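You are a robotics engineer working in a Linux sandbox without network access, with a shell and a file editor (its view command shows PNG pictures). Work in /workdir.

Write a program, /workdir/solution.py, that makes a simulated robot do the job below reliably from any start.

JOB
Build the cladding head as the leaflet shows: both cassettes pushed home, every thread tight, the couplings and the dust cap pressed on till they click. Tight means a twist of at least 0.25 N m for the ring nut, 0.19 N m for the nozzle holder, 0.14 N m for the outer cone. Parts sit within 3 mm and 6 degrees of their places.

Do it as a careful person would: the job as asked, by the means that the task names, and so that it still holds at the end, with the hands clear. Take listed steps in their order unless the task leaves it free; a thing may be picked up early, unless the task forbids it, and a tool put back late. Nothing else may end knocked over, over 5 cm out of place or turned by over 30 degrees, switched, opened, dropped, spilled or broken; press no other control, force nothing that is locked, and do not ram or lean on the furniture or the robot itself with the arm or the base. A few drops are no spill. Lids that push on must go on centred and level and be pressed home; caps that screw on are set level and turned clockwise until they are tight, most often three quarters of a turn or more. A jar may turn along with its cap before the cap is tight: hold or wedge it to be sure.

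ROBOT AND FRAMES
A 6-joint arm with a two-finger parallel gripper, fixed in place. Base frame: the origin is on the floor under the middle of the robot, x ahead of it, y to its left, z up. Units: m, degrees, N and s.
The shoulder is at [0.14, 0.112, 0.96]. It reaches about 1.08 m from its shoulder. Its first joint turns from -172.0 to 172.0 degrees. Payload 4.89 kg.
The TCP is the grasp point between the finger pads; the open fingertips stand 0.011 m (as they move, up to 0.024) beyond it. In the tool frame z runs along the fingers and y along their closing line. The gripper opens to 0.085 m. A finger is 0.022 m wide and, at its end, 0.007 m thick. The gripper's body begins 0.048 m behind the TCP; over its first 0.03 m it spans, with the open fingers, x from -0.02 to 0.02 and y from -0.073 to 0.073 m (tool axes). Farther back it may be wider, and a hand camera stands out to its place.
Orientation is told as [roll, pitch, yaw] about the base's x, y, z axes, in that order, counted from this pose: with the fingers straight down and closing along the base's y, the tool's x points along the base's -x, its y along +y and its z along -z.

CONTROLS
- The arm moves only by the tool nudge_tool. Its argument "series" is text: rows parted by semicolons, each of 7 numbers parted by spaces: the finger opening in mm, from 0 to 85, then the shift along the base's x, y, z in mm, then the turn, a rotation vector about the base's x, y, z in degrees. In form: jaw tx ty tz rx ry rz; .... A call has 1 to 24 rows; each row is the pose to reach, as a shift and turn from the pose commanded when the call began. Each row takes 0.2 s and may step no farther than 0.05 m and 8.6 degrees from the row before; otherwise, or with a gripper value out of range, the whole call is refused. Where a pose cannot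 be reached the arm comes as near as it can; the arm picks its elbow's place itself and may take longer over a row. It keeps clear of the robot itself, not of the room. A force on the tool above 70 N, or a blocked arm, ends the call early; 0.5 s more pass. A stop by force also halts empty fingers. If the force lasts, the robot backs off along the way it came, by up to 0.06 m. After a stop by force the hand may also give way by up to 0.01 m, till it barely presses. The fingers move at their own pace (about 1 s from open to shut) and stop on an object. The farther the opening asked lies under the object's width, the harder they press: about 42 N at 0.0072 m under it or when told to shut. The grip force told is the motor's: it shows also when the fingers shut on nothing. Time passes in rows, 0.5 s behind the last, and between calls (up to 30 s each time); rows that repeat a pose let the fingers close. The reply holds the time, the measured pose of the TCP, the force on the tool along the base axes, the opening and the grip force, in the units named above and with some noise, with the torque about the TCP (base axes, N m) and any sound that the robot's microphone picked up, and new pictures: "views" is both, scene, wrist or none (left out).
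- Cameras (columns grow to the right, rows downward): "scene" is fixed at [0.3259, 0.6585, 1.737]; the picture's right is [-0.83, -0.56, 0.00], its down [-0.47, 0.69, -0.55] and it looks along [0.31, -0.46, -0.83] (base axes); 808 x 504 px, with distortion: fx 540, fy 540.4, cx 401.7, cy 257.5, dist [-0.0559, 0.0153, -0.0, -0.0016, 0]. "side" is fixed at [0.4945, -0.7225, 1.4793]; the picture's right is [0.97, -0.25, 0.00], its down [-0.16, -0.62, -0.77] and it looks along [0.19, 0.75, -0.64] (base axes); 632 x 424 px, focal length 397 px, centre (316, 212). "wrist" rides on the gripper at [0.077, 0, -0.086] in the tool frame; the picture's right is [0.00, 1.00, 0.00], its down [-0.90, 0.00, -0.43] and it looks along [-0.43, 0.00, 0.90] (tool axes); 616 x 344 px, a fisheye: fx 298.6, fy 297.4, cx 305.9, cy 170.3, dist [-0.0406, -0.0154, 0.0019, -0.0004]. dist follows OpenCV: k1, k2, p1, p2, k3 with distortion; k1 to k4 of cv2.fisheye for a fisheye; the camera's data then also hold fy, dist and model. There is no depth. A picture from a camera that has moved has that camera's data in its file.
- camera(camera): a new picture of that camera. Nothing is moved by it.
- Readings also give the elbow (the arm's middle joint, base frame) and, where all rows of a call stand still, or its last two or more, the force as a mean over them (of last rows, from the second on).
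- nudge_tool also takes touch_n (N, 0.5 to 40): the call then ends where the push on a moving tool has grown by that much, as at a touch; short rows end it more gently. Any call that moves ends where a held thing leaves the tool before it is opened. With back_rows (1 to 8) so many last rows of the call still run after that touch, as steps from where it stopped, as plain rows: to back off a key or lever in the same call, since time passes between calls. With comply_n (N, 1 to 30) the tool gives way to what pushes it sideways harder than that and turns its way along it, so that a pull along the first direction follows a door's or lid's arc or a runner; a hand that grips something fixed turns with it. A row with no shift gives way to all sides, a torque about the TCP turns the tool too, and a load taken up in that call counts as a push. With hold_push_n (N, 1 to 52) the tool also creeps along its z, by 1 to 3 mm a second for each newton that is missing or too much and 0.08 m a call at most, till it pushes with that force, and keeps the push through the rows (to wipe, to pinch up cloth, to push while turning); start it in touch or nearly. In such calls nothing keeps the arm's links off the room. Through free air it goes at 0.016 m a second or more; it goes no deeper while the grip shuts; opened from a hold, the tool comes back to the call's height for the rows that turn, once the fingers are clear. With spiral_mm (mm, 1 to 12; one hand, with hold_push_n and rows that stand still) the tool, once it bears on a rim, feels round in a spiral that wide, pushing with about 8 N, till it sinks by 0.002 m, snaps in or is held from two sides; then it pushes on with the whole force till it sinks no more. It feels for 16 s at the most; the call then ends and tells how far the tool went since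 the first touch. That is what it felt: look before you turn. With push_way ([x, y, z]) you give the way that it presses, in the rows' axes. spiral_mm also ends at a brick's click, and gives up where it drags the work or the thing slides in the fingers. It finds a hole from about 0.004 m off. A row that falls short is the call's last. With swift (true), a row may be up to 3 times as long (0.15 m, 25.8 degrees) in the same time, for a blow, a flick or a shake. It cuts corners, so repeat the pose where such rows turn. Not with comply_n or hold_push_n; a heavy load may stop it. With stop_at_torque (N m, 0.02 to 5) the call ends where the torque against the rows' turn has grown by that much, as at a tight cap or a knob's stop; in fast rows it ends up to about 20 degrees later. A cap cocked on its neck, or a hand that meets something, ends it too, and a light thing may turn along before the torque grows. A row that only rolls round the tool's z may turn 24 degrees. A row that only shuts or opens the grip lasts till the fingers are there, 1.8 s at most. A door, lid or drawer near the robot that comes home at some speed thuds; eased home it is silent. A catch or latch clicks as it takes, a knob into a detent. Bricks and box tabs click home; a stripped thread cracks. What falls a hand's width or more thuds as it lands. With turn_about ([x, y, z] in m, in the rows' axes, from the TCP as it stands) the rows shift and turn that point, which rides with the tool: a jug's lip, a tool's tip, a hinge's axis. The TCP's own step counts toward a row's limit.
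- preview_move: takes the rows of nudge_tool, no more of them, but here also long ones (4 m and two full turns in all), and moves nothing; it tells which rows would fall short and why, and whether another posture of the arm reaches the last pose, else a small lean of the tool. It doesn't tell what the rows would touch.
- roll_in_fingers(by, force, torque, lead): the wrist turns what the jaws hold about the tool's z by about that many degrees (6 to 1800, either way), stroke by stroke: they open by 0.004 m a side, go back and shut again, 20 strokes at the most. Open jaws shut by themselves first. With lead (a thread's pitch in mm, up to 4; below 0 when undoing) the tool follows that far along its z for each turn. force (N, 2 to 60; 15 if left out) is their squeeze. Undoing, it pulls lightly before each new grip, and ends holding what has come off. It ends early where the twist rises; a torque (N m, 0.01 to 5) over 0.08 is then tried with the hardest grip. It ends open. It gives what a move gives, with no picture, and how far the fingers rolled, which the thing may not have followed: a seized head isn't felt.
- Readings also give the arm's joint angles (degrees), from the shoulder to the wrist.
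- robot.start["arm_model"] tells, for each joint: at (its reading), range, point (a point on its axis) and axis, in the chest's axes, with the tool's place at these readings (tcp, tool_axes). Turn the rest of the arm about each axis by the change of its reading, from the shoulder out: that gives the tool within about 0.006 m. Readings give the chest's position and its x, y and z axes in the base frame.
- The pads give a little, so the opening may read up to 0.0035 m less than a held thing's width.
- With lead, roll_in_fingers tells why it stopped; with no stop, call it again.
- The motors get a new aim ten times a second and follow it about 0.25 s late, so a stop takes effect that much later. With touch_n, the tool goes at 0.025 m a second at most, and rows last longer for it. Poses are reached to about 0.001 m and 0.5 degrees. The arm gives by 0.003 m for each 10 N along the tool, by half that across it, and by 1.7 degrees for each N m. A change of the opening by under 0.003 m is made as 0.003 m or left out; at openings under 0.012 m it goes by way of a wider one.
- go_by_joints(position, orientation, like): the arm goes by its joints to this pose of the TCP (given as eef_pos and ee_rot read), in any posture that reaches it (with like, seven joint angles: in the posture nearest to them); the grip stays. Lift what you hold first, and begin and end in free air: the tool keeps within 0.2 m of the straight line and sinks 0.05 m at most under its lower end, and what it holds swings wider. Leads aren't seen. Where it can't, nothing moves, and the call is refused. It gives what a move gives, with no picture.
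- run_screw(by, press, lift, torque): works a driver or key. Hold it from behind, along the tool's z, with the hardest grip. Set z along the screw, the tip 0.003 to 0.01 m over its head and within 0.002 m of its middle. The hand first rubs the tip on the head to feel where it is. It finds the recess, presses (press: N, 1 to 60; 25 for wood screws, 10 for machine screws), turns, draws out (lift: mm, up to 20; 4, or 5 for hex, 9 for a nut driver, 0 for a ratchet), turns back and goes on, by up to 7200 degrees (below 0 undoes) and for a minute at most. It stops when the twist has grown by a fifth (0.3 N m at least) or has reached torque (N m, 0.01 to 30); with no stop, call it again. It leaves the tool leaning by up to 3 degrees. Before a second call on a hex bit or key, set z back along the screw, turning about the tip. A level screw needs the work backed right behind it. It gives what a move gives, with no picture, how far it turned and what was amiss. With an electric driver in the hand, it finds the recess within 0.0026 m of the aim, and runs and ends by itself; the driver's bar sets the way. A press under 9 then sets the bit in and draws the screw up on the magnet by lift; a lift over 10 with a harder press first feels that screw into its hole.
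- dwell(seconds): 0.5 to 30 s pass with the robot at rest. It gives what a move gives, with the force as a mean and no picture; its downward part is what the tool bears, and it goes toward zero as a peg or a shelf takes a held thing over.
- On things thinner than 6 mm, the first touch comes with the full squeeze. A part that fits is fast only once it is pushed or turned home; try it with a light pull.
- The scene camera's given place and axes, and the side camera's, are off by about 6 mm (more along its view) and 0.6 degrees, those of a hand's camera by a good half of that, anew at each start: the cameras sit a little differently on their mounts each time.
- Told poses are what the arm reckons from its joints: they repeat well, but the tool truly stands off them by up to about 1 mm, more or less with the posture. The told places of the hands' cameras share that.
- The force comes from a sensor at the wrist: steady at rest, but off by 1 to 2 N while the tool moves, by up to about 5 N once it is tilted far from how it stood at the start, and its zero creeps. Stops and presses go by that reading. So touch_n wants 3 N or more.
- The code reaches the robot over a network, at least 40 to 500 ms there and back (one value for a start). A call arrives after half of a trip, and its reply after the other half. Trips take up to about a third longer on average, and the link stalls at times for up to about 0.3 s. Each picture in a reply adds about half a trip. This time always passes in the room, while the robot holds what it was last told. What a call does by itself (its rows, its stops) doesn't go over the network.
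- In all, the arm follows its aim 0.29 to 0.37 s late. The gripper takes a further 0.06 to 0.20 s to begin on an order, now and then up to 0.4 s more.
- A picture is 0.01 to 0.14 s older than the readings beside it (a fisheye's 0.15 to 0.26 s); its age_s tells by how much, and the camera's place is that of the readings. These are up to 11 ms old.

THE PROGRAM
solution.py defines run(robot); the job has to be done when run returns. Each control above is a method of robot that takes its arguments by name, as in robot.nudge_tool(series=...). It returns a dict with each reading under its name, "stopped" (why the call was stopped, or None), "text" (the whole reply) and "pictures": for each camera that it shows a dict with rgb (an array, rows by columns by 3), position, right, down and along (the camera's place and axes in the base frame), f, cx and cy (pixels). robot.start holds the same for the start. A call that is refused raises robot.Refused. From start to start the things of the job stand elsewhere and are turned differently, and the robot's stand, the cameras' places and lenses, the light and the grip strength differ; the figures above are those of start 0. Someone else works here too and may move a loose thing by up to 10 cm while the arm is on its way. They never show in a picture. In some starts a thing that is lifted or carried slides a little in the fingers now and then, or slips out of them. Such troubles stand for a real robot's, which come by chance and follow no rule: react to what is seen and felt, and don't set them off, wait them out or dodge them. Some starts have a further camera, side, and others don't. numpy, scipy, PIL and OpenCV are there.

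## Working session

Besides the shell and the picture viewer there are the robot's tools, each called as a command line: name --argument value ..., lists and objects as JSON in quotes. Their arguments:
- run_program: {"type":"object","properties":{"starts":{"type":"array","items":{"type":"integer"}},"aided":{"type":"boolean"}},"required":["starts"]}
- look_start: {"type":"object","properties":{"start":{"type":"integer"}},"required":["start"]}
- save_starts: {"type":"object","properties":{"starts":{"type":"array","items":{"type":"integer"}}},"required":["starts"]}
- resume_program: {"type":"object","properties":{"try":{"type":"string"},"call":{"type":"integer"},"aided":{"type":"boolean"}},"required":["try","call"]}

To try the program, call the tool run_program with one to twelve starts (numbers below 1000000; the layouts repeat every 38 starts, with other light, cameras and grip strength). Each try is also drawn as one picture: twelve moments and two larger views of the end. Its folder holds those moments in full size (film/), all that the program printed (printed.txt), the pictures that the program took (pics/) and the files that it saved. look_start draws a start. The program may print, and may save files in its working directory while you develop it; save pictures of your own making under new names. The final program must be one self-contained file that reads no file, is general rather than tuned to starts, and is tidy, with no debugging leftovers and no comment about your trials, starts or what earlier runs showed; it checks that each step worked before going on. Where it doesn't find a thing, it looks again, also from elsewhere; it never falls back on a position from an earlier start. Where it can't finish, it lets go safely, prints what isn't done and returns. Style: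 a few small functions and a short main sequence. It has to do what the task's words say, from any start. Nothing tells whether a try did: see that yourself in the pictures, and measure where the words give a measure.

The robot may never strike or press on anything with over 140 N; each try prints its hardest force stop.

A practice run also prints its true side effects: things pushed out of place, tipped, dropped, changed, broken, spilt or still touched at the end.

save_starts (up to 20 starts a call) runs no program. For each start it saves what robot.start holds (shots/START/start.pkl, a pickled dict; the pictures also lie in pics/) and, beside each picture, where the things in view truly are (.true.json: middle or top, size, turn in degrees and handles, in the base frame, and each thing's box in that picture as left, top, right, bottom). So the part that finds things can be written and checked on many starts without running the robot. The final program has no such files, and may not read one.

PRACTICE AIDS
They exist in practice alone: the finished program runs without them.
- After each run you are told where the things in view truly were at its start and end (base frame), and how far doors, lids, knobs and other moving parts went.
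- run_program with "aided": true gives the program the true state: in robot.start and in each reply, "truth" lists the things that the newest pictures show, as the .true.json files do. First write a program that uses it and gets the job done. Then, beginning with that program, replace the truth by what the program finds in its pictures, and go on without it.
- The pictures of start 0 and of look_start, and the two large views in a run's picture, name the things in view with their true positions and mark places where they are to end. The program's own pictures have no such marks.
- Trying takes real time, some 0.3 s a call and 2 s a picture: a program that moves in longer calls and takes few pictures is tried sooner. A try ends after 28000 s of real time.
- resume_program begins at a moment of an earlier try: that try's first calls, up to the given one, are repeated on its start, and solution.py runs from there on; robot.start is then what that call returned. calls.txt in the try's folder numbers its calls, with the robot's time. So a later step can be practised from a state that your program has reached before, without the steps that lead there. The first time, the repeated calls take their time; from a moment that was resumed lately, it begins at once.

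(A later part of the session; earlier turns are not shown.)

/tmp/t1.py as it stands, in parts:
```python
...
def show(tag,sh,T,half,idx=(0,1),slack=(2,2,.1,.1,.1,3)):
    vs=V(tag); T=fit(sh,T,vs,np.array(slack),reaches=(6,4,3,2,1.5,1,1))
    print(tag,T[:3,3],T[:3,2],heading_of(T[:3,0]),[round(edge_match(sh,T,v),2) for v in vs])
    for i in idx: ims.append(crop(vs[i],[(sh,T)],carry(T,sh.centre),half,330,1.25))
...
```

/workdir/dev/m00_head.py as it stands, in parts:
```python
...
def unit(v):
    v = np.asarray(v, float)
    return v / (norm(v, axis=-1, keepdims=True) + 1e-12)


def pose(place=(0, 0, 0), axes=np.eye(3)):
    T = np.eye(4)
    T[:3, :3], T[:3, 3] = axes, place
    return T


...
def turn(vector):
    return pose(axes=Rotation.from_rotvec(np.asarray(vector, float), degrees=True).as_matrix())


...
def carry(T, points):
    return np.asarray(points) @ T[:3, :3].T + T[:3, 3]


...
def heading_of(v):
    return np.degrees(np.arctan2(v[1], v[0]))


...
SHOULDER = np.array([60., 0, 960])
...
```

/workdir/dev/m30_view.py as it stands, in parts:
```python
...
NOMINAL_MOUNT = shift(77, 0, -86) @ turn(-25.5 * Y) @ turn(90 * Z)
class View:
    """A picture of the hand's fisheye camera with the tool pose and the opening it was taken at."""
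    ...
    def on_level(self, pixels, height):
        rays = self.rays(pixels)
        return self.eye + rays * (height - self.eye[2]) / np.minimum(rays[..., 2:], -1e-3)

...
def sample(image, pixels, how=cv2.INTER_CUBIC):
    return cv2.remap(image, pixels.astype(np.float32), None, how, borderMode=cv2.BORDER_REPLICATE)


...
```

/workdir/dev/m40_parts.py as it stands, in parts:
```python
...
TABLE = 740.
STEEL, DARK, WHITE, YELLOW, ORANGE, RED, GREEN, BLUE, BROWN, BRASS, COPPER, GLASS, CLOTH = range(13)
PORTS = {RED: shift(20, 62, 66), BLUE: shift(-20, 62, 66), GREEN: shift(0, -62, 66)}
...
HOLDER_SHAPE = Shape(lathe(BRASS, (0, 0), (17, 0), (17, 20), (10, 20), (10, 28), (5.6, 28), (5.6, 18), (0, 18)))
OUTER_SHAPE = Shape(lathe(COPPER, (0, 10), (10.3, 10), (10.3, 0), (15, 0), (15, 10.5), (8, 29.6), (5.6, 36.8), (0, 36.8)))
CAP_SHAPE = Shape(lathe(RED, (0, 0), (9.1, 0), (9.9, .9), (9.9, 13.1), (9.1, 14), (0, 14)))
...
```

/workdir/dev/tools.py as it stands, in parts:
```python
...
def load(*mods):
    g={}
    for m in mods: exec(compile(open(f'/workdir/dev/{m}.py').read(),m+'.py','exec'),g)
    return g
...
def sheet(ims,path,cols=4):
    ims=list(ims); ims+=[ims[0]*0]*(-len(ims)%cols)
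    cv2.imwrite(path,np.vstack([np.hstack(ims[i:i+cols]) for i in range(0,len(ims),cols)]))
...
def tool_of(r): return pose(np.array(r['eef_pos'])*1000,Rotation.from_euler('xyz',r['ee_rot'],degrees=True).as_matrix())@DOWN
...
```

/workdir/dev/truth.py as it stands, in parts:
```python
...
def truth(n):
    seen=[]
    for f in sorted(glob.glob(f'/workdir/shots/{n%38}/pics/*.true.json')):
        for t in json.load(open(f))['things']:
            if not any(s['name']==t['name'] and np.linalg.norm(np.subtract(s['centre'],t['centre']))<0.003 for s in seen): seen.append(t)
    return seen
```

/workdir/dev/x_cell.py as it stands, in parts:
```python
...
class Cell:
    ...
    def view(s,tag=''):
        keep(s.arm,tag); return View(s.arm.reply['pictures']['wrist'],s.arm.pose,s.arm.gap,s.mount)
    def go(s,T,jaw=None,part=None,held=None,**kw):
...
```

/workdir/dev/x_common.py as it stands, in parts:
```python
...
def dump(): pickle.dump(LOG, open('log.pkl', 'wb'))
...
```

View /workdir/v/a.png

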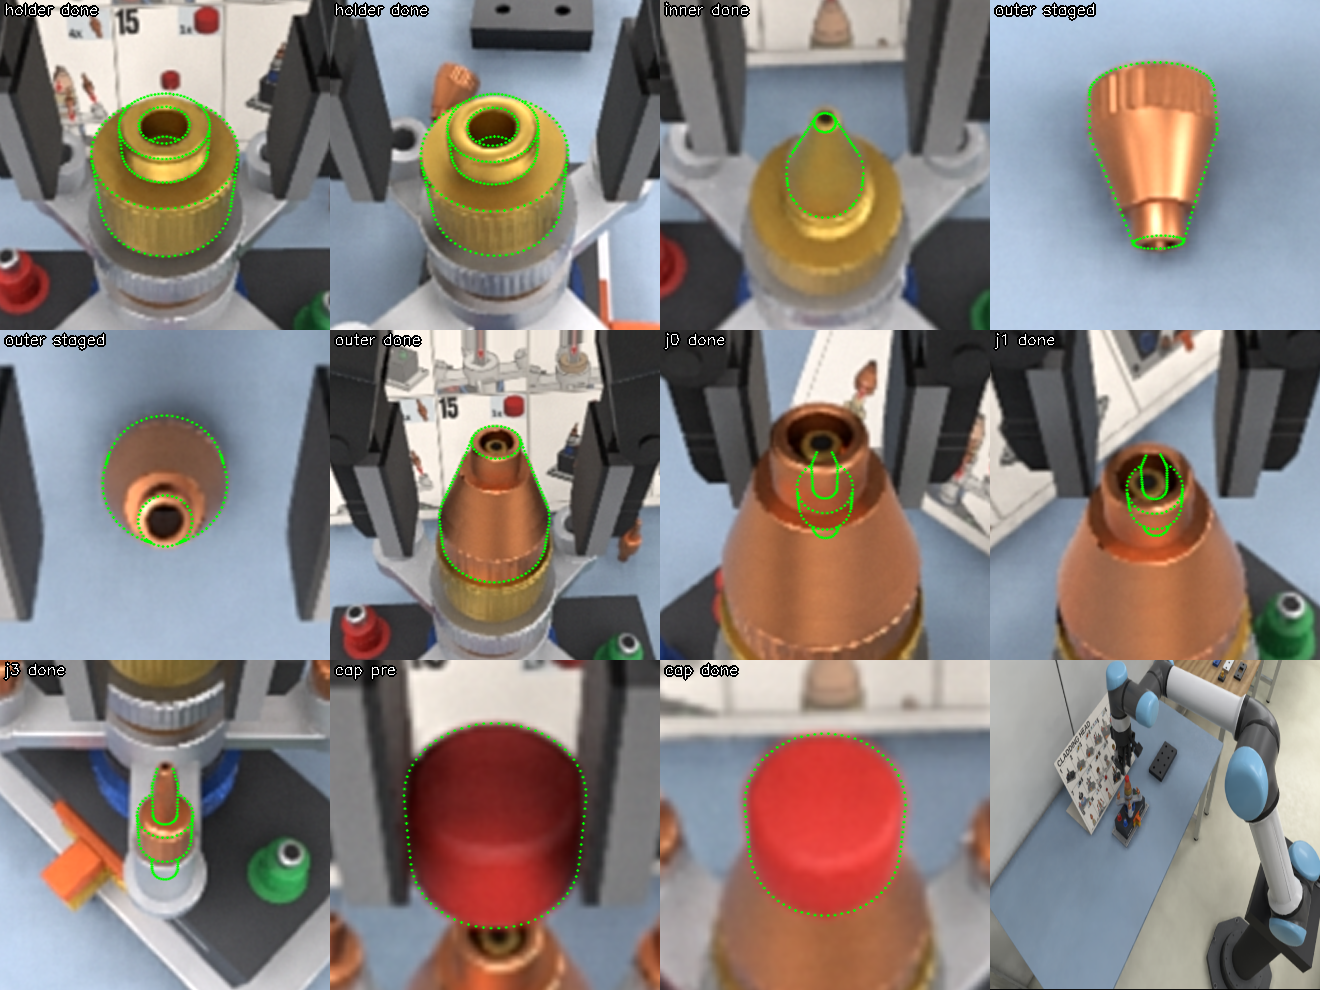

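```bash
cd /workdir; python3 - <<'E'
s=open('dev/m40_parts.py').read()
s=s.replace("(15, 10.5), (8, 29.6), (5.6, 36.8), (0, 36.8)))","(15, 10.5), (8, 29.6), (5.6, 29.6), (5.6, 36.8),\n                          (3.9, 36.8), (3.9, 30), (0, 30)))")
open('dev/m40_parts.py','w').write(s)
E
cat > dev/m60_find.py <<'E'


# ---------------------------------------------------------------- finding the body

def port_marks(view, colour):
    """Places, level with the body's top, of the spots of a port's colour on a dark ground."""
    rgb = cv2.GaussianBlur(view.rgb, (0, 0), 0.8) + 6
    channel = (RED, GREEN, BLUE).index(colour)
    rest = np.delete(rgb, channel, 2)
    vivid = (rgb[..., channel] > 1.55 * rest.min(2)) & (rgb[..., channel] > (1.6, 1.12, 1.35)[channel] * rest.max(2))
    _, _, stats, middles = cv2.connectedComponentsWithStats(vivid.astype(np.uint8))
    middles = middles[(stats[:, 4] > 8) & (stats[:, 4] < 4000)]
    return view.on_level(middles, TABLE + 66)


def find_body(view):
    """The body's pose, from its three coloured ports on its dark top; None if they don't show."""
    ports = np.array([T[:3, 3] for T in PORTS.values()])
    top = np.array([(x, y, 66) for x in (-28, -14, 14, 28) for y in range(-42, 43, 12)])
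    found = []
    for marks in itertools.product(*(port_marks(view, colour) for colour in PORTS)):
        if norm(marks[0] - marks[1]) > 55 or norm(marks[0] - marks[2]) > 150:
            continue
        marks = np.array(marks)
        a, b = ((p - p.mean(0)) @ (1, 1j, 0) for p in (ports, marks))
        T = pose(marks.mean(0)) @ turn(np.angle(b @ a.conj(), deg=True) * Z) @ pose(-ports.mean(0))
        misfit = norm(carry(T, ports) - marks, axis=1).max()
        shade = np.median(sample(view.rgb, view.project(carry(T, top))[None]).mean(-1))
        if misfit < 8 and shade < 0.65 * np.median(view.rgb) and norm(T[:2, 3]) < 1150:
            found.append((misfit, T))
    return min(found, key=lambda c: c[0], default=(0, None))[1]
E
cat > dev/off.py <<'E'
exec(open('/workdir/dev/tools.py').read())
for m in ('m10_arm','m40_parts','m50_plan','m60_find','truth'): exec(open(f'/workdir/dev/{m}.py').read())
class Fixed(View):
    def __init__(s,p):
        s.rgb=np.asarray(p['rgb'],np.float32); s.focal=np.array([p['f'],p.get('fy',p['f'])]); s.middle=np.array([p['cx'],p['cy']]); s.size=np.array(s.rgb.shape[1::-1])
        d=p.get('dist',[0,0]); s.k=np.array([d[1],d[0],1]); s.pose=pose(1000*np.array(p['position']),np.array([p['right'],p['down'],p['along']]).T); s.eye=s.pose[:3,3]
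    def project(s,P):
        l=(np.asarray(P)-s.eye)@s.pose[:3,:3]; f=l[...,:2]/l[...,2:]; return s.middle+s.focal*f*np.polyval(s.k,(f**2).sum(-1,keepdims=True))
    def rays(s,px):
        f=g=(np.asarray(px)-s.middle)/s.focal
        for _ in range(6): f=g/np.polyval(s.k,(f**2).sum(-1,keepdims=True))
        return unit(np.concatenate([f,1+0*f[...,:1]],-1))@s.pose[:3,:3].T
E
cat > /tmp/t5.py <<'E'
exec(open('/workdir/dev/off.py').read())
B={}; ims=[]; allp=[]
for n in range(38):
    s=pickle.load(open(f'/workdir/shots/{n}/start.pkl','rb')); v=Fixed(s['pictures']['scene']); T=find_body(v); src='scene'
    if T is None and 'side' in s['pictures']: v=Fixed(s['pictures']['side']); T=find_body(v); src='side'
    if T is None: v=View(s['pictures']['wrist'],tool_of(s),85,NOMINAL_MOUNT); T=find_body(v); src='wrist'
    if T is None: print(n,'none'); continue
    B[n]=T; P=carry(inv(T),np.array([t['centre'] for t in truth(n)])*1000); allp.append(P)
    print(n,src,'r %.0f az %.0f yaw %.0f'%(norm(T[:2,3]-SHOULDER[:2]),heading_of(T[:3,3]-SHOULDER),heading_of(T[:3,0])),P.min(0)[:2].round(),P.max(0)[:2].round(),'tcp',np.round(s['eef_pos'],2),end=' | ' if n%2==0 else '\n')
    y,x=np.meshgrid(np.arange(800,-800,-6.),np.arange(450,-450,-6.)); im=np.clip(sample(v.rgb,v.project(carry(T,np.stack([x,y,0*x],-1))))*1.2,0,255).astype(np.uint8)[...,::-1].copy(); cv2.putText(im,str(n),(3,14),0,.5,(0,255,255),1); ims.append(im)
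pickle.dump(B,open('/workdir/dev/bodies.pkl','wb')); sheet(ims,'/workdir/v/a.png',5)
P=np.vstack(allp); print(np.percentile(P[:,0],[0,1,5,50,95,99,100]),np.percentile(P[:,1],[0,1,5,50,95,99,100]))
E
python3 /tmp/t5.py
```

```text
0 scene r 777 az 12 yaw -0 [-232. -525.] [117. 410.] tcp [ 0.53 -0.17  1.2 ] | 1 scene r 691 az -31 yaw -45 [-164. -360.] [200. 434.] tcp [ 0.52 -0.22  1.12]
2 scene r 669 az -26 yaw -44 [-205. -485.] [190. 395.] tcp [ 0.54 -0.04  1.11] | 3 scene r 659 az -63 yaw -43 [-206. -329.] [118. 479.] tcp [ 0.38 -0.34  1.18]
4 scene r 766 az 22 yaw 1 [-173. -424.] [218. 465.] tcp [0.51 0.21 1.11] | 5 scene r 789 az 17 yaw 3 [-130. -426.] [144. 473.] tcp [0.54 0.09 1.17]
6 scene r 774 az 23 yaw 2 [-245. -413.] [215. 413.] tcp [0.38 0.37 1.18] | 7 scene r 696 az 16 yaw 0 [-250. -520.] [101. 416.] tcp [ 0.55 -0.12  1.1 ]
8 scene r 675 az 26 yaw -0 [-204. -519.] [149. 414.] tcp [0.55 0.12 1.15] | 9 scene r 662 az 20 yaw -0 [-212. -424.] [125. 424.] tcp [0.21 0.5  1.12]
10 scene r 702 az 31 yaw -1 [-216. -474.] [204. 329.] tcp [0.52 0.14 1.1 ] | 11 scene r 701 az 20 yaw 0 [-191. -386.] [163. 485.] tcp [0.35 0.36 1.11]
12 scene r 698 az 25 yaw 0 [-256. -331.] [171. 403.] tcp [0.58 0.18 1.09] | 13 side r 752 az 19 yaw 0 [-131. -448.] [172. 536.] tcp [0.42 0.35 1.12]
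14 scene r 754 az 20 yaw 1 [-230. -473.] [169. 342.] tcp [0.56 0.02 1.19] | 15 scene r 656 az 23 yaw -0 [-199. -402.] [250. 472.] tcp [0.31 0.31 1.13]
16 scene r 840 az 22 yaw 1 [-223. -445.] [118. 465.] tcp [0.24 0.51 1.16] | 17 scene r 812 az 20 yaw 0 [-229. -442.] [235. 445.] tcp [0.22 0.51 1.17]
18 scene r 781 az 22 yaw -0 [-200. -474.] [162. 367.] tcp [0.61 0.1  1.15] | 19 scene r 770 az 20 yaw -0 [-215. -417.] [130. 518.] tcp [ 0.48 -0.14  1.2 ]
20 scene r 691 az 25 yaw 0 [-217. -483.] [145. 528.] tcp [0.47 0.1  1.12] | 21 scene r 734 az 15 yaw -0 [-179. -379.] [123. 431.] tcp [ 0.55 -0.11  1.09]
22 scene r 829 az 22 yaw 1 [-268. -412.] [180. 451.] tcp [0.24 0.42 1.18] | 23 scene r 780 az 22 yaw -0 [-220. -345.] [ 96. 371.] tcp [ 0.55 -0.08  1.19]
24 scene r 727 az 5 yaw 0 [-251. -393.] [130. 382.] tcp [ 0.61 -0.08  1.12] | 25 scene r 740 az 15 yaw 0 [-220. -348.] [140. 367.] tcp [0.23 0.49 1.17]
26 side r 746 az 16 yaw 0 [-236. -402.] [144. 470.] tcp [0.57 0.1  1.12] | 27 scene r 800 az 15 yaw 0 [-218. -374.] [137. 367.] tcp [0.44 0.19 1.2 ]
28 scene r 778 az 15 yaw 0 [-210. -486.] [134. 476.] tcp [0.25 0.38 1.1 ] | 29 scene r 695 az 28 yaw -0 [-206. -352.] [161. 501.] tcp [0.57 0.01 1.09]
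30 scene r 734 az 11 yaw 0 [-262. -501.] [166. 476.] tcp [ 0.57 -0.21  1.11] | 31 scene r 681 az 27 yaw 2 [-244. -343.] [179. 274.] tcp [0.27 0.35 1.15]
32 scene r 631 az -12 yaw -0 [-241. -509.] [185. 466.] tcp [ 0.29 -0.33  1.11] | 33 scene r 706 az 33 yaw 46 [-249. -411.] [114. 340.] tcp [0.35 0.33 1.17]
34 scene r 813 az 19 yaw 0 [-210. -460.] [131. 368.] tcp [ 0.55 -0.15  1.2 ] | 35 scene r 705 az 20 yaw 1 [-190. -270.] [168. 443.] tcp [0.5  0.27 1.14]
36 scene r 717 az 21 yaw -0 [-207. -338.] [155. 330.] tcp [0.35 0.4  1.12] | 37 side r 806 az 18 yaw 0 [-222. -329.] [154. 469.] tcp [0.4  0.23 1.15]
[-268.22 -244.53 -210.55  -72.54  144.36  192.48  249.88] [-525.08 -486.05 -411.92  -97.6   387.9   476.1   536.29]
```

View /workdir/v/a.png

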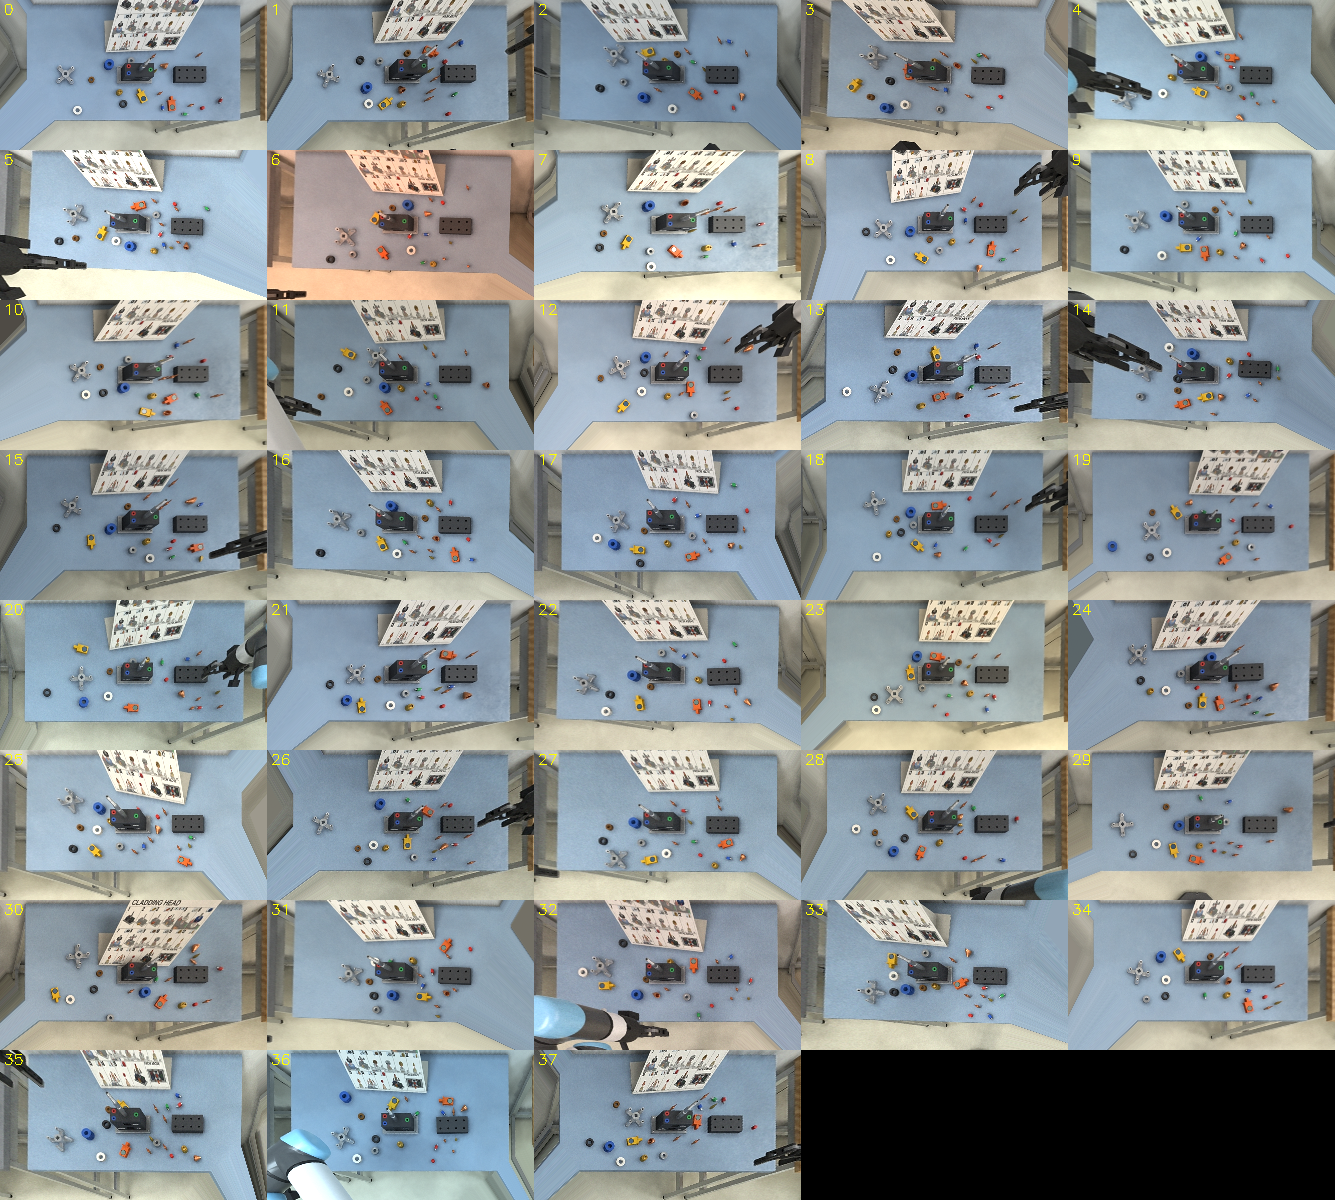

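```bash
cd /workdir/dev; ls -la; cat mk.sh; cat m00_head.py m10_arm.py
```

```text
total 132
drwxr-xr-x 2 agent agent  4096 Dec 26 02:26 .
drwxr-xr-x 8 agent agent  4096 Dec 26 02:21 ..
-rw-r--r-- 1 agent agent   256 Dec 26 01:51 M0.npy
-rw-r--r-- 1 agent agent  3052 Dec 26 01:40 ba0.py
-rw-r--r-- 1 agent agent  3949 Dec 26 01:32 base0.py
-rw-r--r-- 1 agent agent  6278 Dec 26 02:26 bodies.pkl
-rw-r--r-- 1 agent agent  4048 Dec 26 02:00 m00_head.py
-rw-r--r-- 1 agent agent  3605 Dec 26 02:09 m10_arm.py
-rw-r--r-- 1 agent agent  4746 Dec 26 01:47 m20_mesh.py
-rw-r--r-- 1 agent agent  5613 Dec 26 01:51 m30_view.py
-rw-r--r-- 1 agent agent  6088 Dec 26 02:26 m40_parts.py
-rw-r--r-- 1 agent agent 10306 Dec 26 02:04 m50_plan.py
-rw-r--r-- 1 agent agent  1671 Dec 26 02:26 m60_find.py
-rwxr-xr-x 1 agent agent   160 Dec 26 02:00 mk.sh
-rw-r--r-- 1 agent agent   906 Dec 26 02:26 off.py
-rw-r--r-- 1 agent agent  3227 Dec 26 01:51 tools.py
-rw-r--r-- 1 agent agent   331 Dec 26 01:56 truth.py
-rw-r--r-- 1 agent agent  2137 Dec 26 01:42 x1.py
-rw-r--r-- 1 agent agent  1557 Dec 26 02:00 x2.py
-rw-r--r-- 1 agent agent  2946 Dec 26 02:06 x3.py
-rw-r--r-- 1 agent agent  3135 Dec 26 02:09 x4.py
-rw-r--r-- 1 agent agent   830 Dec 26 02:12 x5.py
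-rw-r--r-- 1 agent agent   682 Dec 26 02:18 x6.py
-rw-r--r-- 1 agent agent  3114 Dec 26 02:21 x7.py
-rw-r--r-- 1 agent agent  6815 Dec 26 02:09 x_cell.py
-rw-r--r-- 1 agent agent  2518 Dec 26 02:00 x_common.py
#!/bin/bash
cd /workdir/dev; f=""; for m in "$@"; do f="$f $m.py"; done; cat $f > ../solution.py; python3 -m py_compile ../solution.py && rm -rf ../__pycache__
"""Builds the cladding head in the order of its leaflet.

Lengths are in millimetres, angles in degrees, poses are 4x4 matrices in the base frame.
"""
import itertools
from collections import namedtuple

import cv2
import numpy as np
from numpy.linalg import inv, norm
from scipy.ndimage import gaussian_filter1d
from scipy.spatial import cKDTree
from scipy.spatial.transform import Rotation

X, Y, Z = np.eye(3)


class Trouble(Exception):
    """A step did not work out."""


# ---------------------------------------------------------------- geometry

def unit(v):
    v = np.asarray(v, float)
    return v / (norm(v, axis=-1, keepdims=True) + 1e-12)


def pose(place=(0, 0, 0), axes=np.eye(3)):
    T = np.eye(4)
    T[:3, :3], T[:3, 3] = axes, place
    return T


def shift(x=0., y=0., z=0.):
    return pose((x, y, z))


def turn(vector):
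    return pose(axes=Rotation.from_rotvec(np.asarray(vector, float), degrees=True).as_matrix())


def turn_of(T):
    return Rotation.from_matrix(T[:3, :3]).as_rotvec(degrees=True)


def carry(T, points):
    return np.asarray(points) @ T[:3, :3].T + T[:3, 3]


def nudged(T, step):
    """T after a small shift and turn, both in its own axes."""
    return T @ pose(step[:3]) @ turn(step[3:6])


def between(A, B, share):
    """The pose at this share of the straight way from A to B."""
    T = turn(share * turn_of(B @ inv(A))) @ A
    T[:3, 3] = A[:3, 3] + share * (B[:3, 3] - A[:3, 3])
    return T


def angle_between(a, b):
    return np.degrees(np.arccos(np.clip(unit(a) @ unit(b), -1, 1)))


def heading_of(v):
    return np.degrees(np.arctan2(v[1], v[0]))


def wrapped(angle, period=360):
    return (angle + period / 2) % period - period / 2


DOWN = turn(180 * Y)


def tool_at(place, heading, lean=0.):
    """Tool pose with the fingers down, then leaning towards the heading, the camera behind them."""
    return pose(place) @ turn(heading * Z) @ turn(-lean * Y) @ DOWN


# ---------------------------------------------------------------- kinematics

SHOULDER = np.array([60., 0, 960])
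UPPER_ARM, FOREARM, SIDESTEP, WRIST_LINK, HAND_LINK = 425., 392., 134., 100., 242.
JOINT_RANGE = np.array([[-165, 165], [-90, 107], [14, 158], [-60, 267], [22, 158], [-171, 171]])


def arm_frames(q):
    """The tool's pose and the arm's corner points at the six joint angles."""
    out, side = turn(q[0] * Z)[:3, :2].T

    def ray(angle):
        return out * np.sin(np.radians(angle)) + Z * np.cos(np.radians(angle))

    pitch = q[1] + q[2] - q[3]
    elbow = SHOULDER + UPPER_ARM * ray(q[1])
    fore = elbow + FOREARM * ray(q[1] + q[2])
    wrist = fore + SIDESTEP * side
    knuckle = wrist + WRIST_LINK * ray(pitch + 90)
    T = turn(q[0] * Z) @ turn(pitch * Y) @ turn((90 - q[4]) * X) @ DOWN @ turn(q[5] * Z)
    T[:3, 3] = knuckle + HAND_LINK * T[:3, 2]
    return T, np.array([elbow, fore, wrist, knuckle])


def joints_for(T, spare=0.):
    """Joint angles for a tool pose, elbow up; None if it is out of reach or near a joint's end."""
    x_axis, z_axis = T[:3, 0], T[:3, 2]
    knuckle = T[:3, 3] - HAND_LINK * z_axis - SHOULDER
    span = np.hypot(*knuckle[:2])
    if span < 2 * SIDESTEP:
        return None
    base = np.arctan2(knuckle[1], knuckle[0]) - np.arcsin(SIDESTEP / span)
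    out, side = np.array([np.cos(base), np.sin(base), 0]), np.array([-np.sin(base), np.cos(base), 0])
    link = unit(np.cross(z_axis, side))
    wrist = knuckle - WRIST_LINK * link
    r, z = wrist @ out, wrist[2]
    bend = (r * r + z * z - UPPER_ARM ** 2 - FOREARM ** 2) / (2 * UPPER_ARM * FOREARM)
    if abs(bend) >= 1:
        return None
    elbow = np.arccos(bend)
    upper = np.arctan2(r, z) - np.arctan2(FOREARM * np.sin(elbow), UPPER_ARM + FOREARM * bend)
    pitch = np.arctan2(-link[2], link @ out)
    roll = np.arctan2(x_axis @ np.cross(link, z_axis), -x_axis @ link)
    q = np.degrees([base, upper, elbow, upper + elbow - pitch, np.arccos(z_axis @ side), roll])
    inside = (q > JOINT_RANGE[:, 0] + spare) & (q < JOINT_RANGE[:, 1] - spare)
    return q if inside.all() else None


# ---------------------------------------------------------------- moving the arm

class Arm:
    """Sends rows to the robot and keeps its last readings."""

    def __init__(self, robot):
        self.robot, self.jaw = robot, 85.
        self.note(robot.start, moved_itself=True)

    def note(self, reply, moved_itself=False):
        axes = Rotation.from_euler("xyz", reply["ee_rot"], degrees=True).as_matrix()
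        self.reply = reply
        self.pose = pose(1000 * np.array(reply["eef_pos"]), axes) @ DOWN
        self.joints = np.delete(reply["joint angles"], 2)
        self.force = np.array(reply["wrist_force"])
        self.gap = 1000 * reply["finger_gap"]
        if moved_itself:
            self.aim = self.pose
        return reply

    def follow(self, poses, jaw=None, views="none", **options):
        """Runs through the poses; True unless something stopped the arm on the way."""
        self.jaw = self.jaw if jaw is None else float(np.clip(jaw, 0, 85))
        poses = list(poses)
        while poses:
            steps = [np.r_[T[:3, 3] - self.aim[:3, 3], turn_of(T @ inv(self.aim))] for T in poses[:24]]
            count = 1
            while count < len(steps) and norm(steps[count][3:] - steps[count - 1][3:]) < 8.5:
                count += 1
            rows = "; ".join(" ".join(f"{v:.3f}" for v in (self.jaw, *step)) for step in steps[:count])
            self.aim, poses = poses[count - 1], poses[count:]
            reply = self.robot.nudge_tool(series=rows, views="none" if poses else views, **options)
            cut_short = bool(reply["stopped"]) or "out of reach" in reply["text"]
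            at_rest = count > 2 and np.allclose(steps[count - 3], steps[count - 1])
            self.note(reply, cut_short or at_rest or "hold_push_n" in options or "comply_n" in options)
            if cut_short:
                return False
        return True

    def line(self, goal, step=40., rest=0, **options):
        """Goes straight to the goal, by rows of at most this many millimetres."""
        far = max(norm(goal[:3, 3] - self.aim[:3, 3]) / step, norm(turn_of(goal @ inv(self.aim))) / 8)
        shares = np.linspace(0, 1, int(np.ceil(far)) + 1)[1:] if far else [1.]
        return self.follow([between(self.aim, goal, s) for s in shares] + [goal] * rest, **options)

    def settle(self, goal, within=0.4, **options):
        """Goes to the goal, and corrects what it falls short by."""
        for _ in range(3):
            if not self.line(goal, rest=2, **options):
                return False
            if norm(self.pose[:3, 3] - goal[:3, 3]) < within:
                break
        return True

    def sweep(self, stations, rest=0, **options):
        """Goes through the joint postures, evenly in the joints."""
        return self.follow(swept_poses(stations) + [arm_frames(stations[-1])[0]] * rest, **options)

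    def set_jaw(self, jaw, rest=1, **options):
        return self.follow([self.aim] * rest, jaw, **options)

    def rest(self, seconds=0.5):
        return self.note(self.robot.dwell(seconds=seconds))


def swept_poses(stations):
    """Tool poses along the joint postures, no farther apart than a row may be."""
    poses = []
    for a, b in zip(stations, stations[1:]):
        for count in itertools.count(max(1, int(np.abs(b - a).max() / 8))):
            leg = [arm_frames(a + s * (b - a))[0] for s in np.linspace(0, 1, count + 1)]
            if all(norm(B[:3, 3] - A[:3, 3]) < 44 and norm(turn_of(B @ inv(A))) < 7.6
                   for A, B in zip(leg, leg[1:])):
                break
        poses += leg[1:]
    return poses
```

```bash
cd /workdir/dev; cat m20_mesh.py m30_view.py
```

```text
# ---------------------------------------------------------------- meshes

def lathe(colour, *outline, at=np.eye(4), sides=36):
    """A turned piece from its (radius, height) outline, given from the bottom outwards and up."""
    r, z = np.array(outline, float).T
    around = np.exp(2j * np.pi * np.arange(sides) / sides) * (1 + 3.3 / sides ** 2)
    flat = r[:, None] * around
    return carry(at, np.stack([flat.real, flat.imag, z[:, None] + 0 * flat.real], -1)), colour


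def prism(colour, corners, low, high, at=np.eye(4)):
    """An upright piece over a convex anticlockwise polygon."""
    rim = np.array(corners, float)
    hub = 0 * rim + rim.mean(0)
    rings = [np.c_[ring, np.full(len(rim), z)] for ring, z in ((hub, low), (rim, low), (rim, high), (hub, high))]
    return carry(at, rings), colour


def block(colour, xs, ys, zs, at=np.eye(4)):
    (x0, x1), (y0, y1) = sorted(xs), sorted(ys)
    return prism(colour, [(x0, y0), (x1, y0), (x1, y1), (x0, y1)], *sorted(zs), at)


def disc(colour, radius, at, rise=0.05):
    """A round mark on a face, such as a hole."""
    return lathe(colour, (radius, 0), (radius, rise), (0, rise), at=at)


def ring(colour, bore, radius, height):
    return lathe(colour, (bore, 0), (radius, 0), (radius, height), (bore, height), (bore, 0))


class Shape:
    """Flat faces with colours, points along their edges, and points all over them."""

    def __init__(self, *pieces, spacing=1.5):
        faces, colours, edges = [], [], []
        for grid, colour in pieces:
            beside = np.roll(grid, -1, 1)
            quads = np.stack([grid[:-1], beside[:-1], beside[1:], grid[1:]], 2)
            normals = face_normals(quads)
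            rims = np.stack([grid[:-1], beside[:-1], normals, np.roll(normals, 1, 0)], 2)
            seams = np.stack([grid[:-1], grid[1:], normals, np.roll(normals, 1, 1)], 2)
            edges += [rims[0 if np.allclose(grid[0], grid[-1]) else 1:].reshape(-1, 4, 3), seams.reshape(-1, 4, 3)]
            faces.append(quads.reshape(-1, 4, 3))
            colours += [colour] * len(faces[-1])
        self.faces, self.colours = np.concatenate(faces), np.array(colours)
        self.normals = face_normals(self.faces)
        self.sample_edges(np.concatenate(edges), spacing)
        self.skin = skin_points(self.faces, 2 * spacing)
        corners = self.faces.reshape(-1, 3)
        self.centre = (corners.min(0) + corners.max(0)) / 2
        self.radius = norm(corners - self.centre, axis=1).max()

    def sample_edges(self, edges, spacing):
        length = norm(edges[:, 1] - edges[:, 0], axis=1)
        fold = (edges[:, 2] * edges[:, 3]).sum(1)
        counts = np.where((length > 0.3) & (fold < 0.9999), np.ceil(length / spacing), 0).astype(int)
        which = np.repeat(np.arange(len(edges)), counts)
        share = (np.concatenate([np.arange(n) for n in counts]) + 0.5) / counts[which]
        along = (edges[:, 1] - edges[:, 0])[which]
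        self.edge_points = edges[which, 0] + share[:, None] * along
        self.edge_steps = along / counts[which, None]
        self.edge_normals, self.edge_sharp = edges[which, 2:], fold[which] < 0.5

    def fronts(self, eye):
        return ((eye - self.faces[:, 0]) * self.normals).sum(1) > 0

    def hides(self, eye, points):
        """Which of the points lie behind this shape, seen from the eye (all in its own frame)."""
        front = self.fronts(eye)
        quads, normals = self.faces[front] - eye, self.normals[front]
        rays = points - eye
        rays = (rays - 0.8 * unit(rays)).astype(np.float32)
        hit = rays @ normals.T.astype(np.float32) < (quads[:, 0] * normals).sum(1)
        for corner in range(4):
            hit &= rays @ np.cross(quads[:, corner - 1], quads[:, corner]).T.astype(np.float32) <= 0
        return hit.any(1)

    def outline(self, eye):
        """Numbers of the edge points that show from the eye."""
        facing = np.einsum("nk,njk->nj", unit(eye - self.edge_points), self.edge_normals)
        shown = np.flatnonzero((facing.prod(1) < 0) | (self.edge_sharp & (facing.min(1) > 0)))
        return shown[~self.hides(eye, self.edge_points[shown])]


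def face_normals(quads):
    return unit(np.cross(quads[..., 2, :] - quads[..., 0, :], quads[..., 3, :] - quads[..., 1, :]))


def skin_points(faces, spacing):
    points = []
    for a, b, c, d in faces:
        u, v = (np.linspace(0, 1, int(max(norm(p - q), norm(r - s)) / spacing) + 2)[:, None]
                for p, q, r, s in ((a, b, c, d), (a, d, b, c)))
        points.append(((a + u * (b - a)) * (1 - v[:, None]) + (d + u * (c - d)) * v[:, None]).reshape(-1, 3))
    points = np.concatenate(points)
    return points[np.unique(np.round(points / spacing * 1.3), axis=0, return_index=True)[1]]


# ---------------------------------------------------------------- pictures

NOMINAL_MOUNT = shift(77, 0, -86) @ turn(-25.5 * Y) @ turn(90 * Z)


class View:
    """A picture of the hand's fisheye camera with the tool pose and the opening it was taken at."""

    def __init__(self, picture, tool, gap, mount):
        self.rgb = np.asarray(picture["rgb"], np.float32)
        self.focal = np.array([picture["f"], picture["fy"]])
        self.middle = np.array([picture["cx"], picture["cy"]])
        self.bend = np.r_[np.array(picture["dist"])[3::-1], 1]
        self.size = np.array(self.rgb.shape[1::-1])
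        self.tool, self.gap = tool, gap
        self.remount(mount)

    def remount(self, mount):
        self.pose = self.tool @ mount
        self.eye = self.pose[:3, 3]

    def project(self, points):
        local = (np.asarray(points) - self.eye) @ self.pose[:3, :3]
        off = np.hypot(local[..., 0], local[..., 1]) + 1e-9
        angle = np.minimum(np.arctan2(off, local[..., 2]), 1.5)
        return self.middle + self.focal * local[..., :2] * (angle * np.polyval(self.bend, angle ** 2) / off)[..., None]

    def rays(self, pixels):
        flat = (np.asarray(pixels) - self.middle) / self.focal
        angle = off = norm(flat, axis=-1, keepdims=True) + 1e-9
        for _ in range(6):
            angle = off / np.polyval(self.bend, angle ** 2)
        return np.concatenate([flat / off * np.sin(angle), np.cos(angle)], -1) @ self.pose[:3, :3].T

    def on_level(self, pixels, height):
        rays = self.rays(pixels)
        return self.eye + rays * (height - self.eye[2]) / np.minimum(rays[..., 2:], -1e-3)

    def shows(self, pixels, border=4):
        inside = ((pixels > border) & (pixels < self.size - 1 - border)).all(-1)
        return inside & (norm(pixels - self.middle, axis=-1) < self.size[0] / 2 - 12 - border)


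def sample(image, pixels, how=cv2.INTER_CUBIC):
    return cv2.remap(image, pixels.astype(np.float32), None, how, borderMode=cv2.BORDER_REPLICATE)


def edge_terms(shape, T, view, reach, others=()):
    """Searches the picture across each visible edge of a shape at the pose T.

    Gives, for each edge point: its place, the pixels that it moves across the edge for each
    millimetre, the pixels from it to the edge in the picture, its length and that edge's strength.
    """
    shown = shape.outline(carry(inv(T), view.eye))
    points = carry(T, shape.edge_points[shown])
    keep = view.shows(view.project(points))
    for other, place in others:
        back = inv(place)
        keep[keep] = ~other.hides(carry(back, view.eye), carry(back, points[keep]))
    shown, points = shown[keep], points[keep]
    if not len(points):
        return np.zeros((0, 3)), np.zeros((0, 3)), *np.zeros((3, 0))
    pixels = view.project(points)
    slopes = np.stack([view.project(points + 0.05 * axis) - pixels for axis in (X, Y, Z)], -1) / 0.05
    along = np.einsum("njk,nk->nj", slopes, shape.edge_steps[shown] @ T[:3, :3].T)
    across = unit(along[:, ::-1] * (1, -1))
    offsets = np.arange(-np.ceil(2 * reach) - 2, np.ceil(2 * reach) + 2.1, 0.5)
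    lines = pixels[:, None] + offsets[:, None] * across[:, None]
    profile = sum(sample(view.rgb, lines + s * unit(along)[:, None]) for s in (-0.8, 0.8)) / 2
    strength = 2 * norm(gaussian_filter1d(profile, 1.2, axis=1, order=1), axis=-1)
    peak = (strength[:, 1:-1] >= strength[:, :-2]) & (strength[:, 1:-1] >= strength[:, 2:])
    best = 1 + np.argmax(peak * np.sqrt(strength[:, 1:-1]) * np.exp(-0.5 * (offsets[1:-1] / reach) ** 2), axis=1)
    before, top, after = (strength[np.arange(len(best)), best + k] for k in (-1, 0, 1))
    found = offsets[best] + 0.25 * np.clip((after - before) / (2 * top - before - after + 1e-6), -1, 1)
    return points, np.einsum("nj,njk->nk", across, slopes), found, norm(along, axis=1), top


def edge_weights(found, length, strength, reach):
    trust = np.clip((strength - 3) / 20, 0, 1)
    return np.minimum(length, 4) / 4 * trust / (1 + (found / (0.45 * reach)) ** 2) ** 2


def motion_rows(points, slopes, frame):
    """How far edge points move in the picture for a shift and a turn in the frame's axes."""
    axes = frame[:3, :3]
    return np.c_[slopes @ axes, np.radians(np.cross(points - frame[:3, 3], slopes) @ axes)]


def fit(shape, T, views, slack, frame=None, others=(), reaches=(4, 3, 2, 1.5, 1, 1)):
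    """Moves a pose till the shape's edges lie on those in the pictures.

    slack tells how far it is likely to be off along and about the axes of the frame.
    """
    frame = pose(carry(T, shape.centre)) if frame is None else frame
    firmness = np.diag(1 / np.maximum(slack, 1e-3) ** 2)
    inner, step = inv(frame) @ T, np.zeros(6)
    for reach in reaches:
        moved = nudged(frame, step)
        points, slopes, found, length, strength = map(np.concatenate, zip(
            *(edge_terms(shape, moved @ inner, view, reach, others) for view in views)))
        rows = motion_rows(points, slopes, pose(moved[:3, 3], frame[:3, :3]))
        change = np.zeros(6)
        for width in (2, 1.4, 1):
            weighted = rows.T * edge_weights(found - rows @ change, length, strength, width * reach)
            change = np.linalg.solve(weighted @ rows + firmness, weighted @ found - firmness @ step)
        step += change
    return nudged(frame, step) @ inner


def edge_match(shape, T, view, others=()):
    """The share of a shape's visible edges that the picture bears out."""
    _, _, found, length, strength = edge_terms(shape, T, view, 1, others)
    return (length * (abs(found) < 0.9) * (strength > 6)).sum() / (length.sum() + 10)
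```

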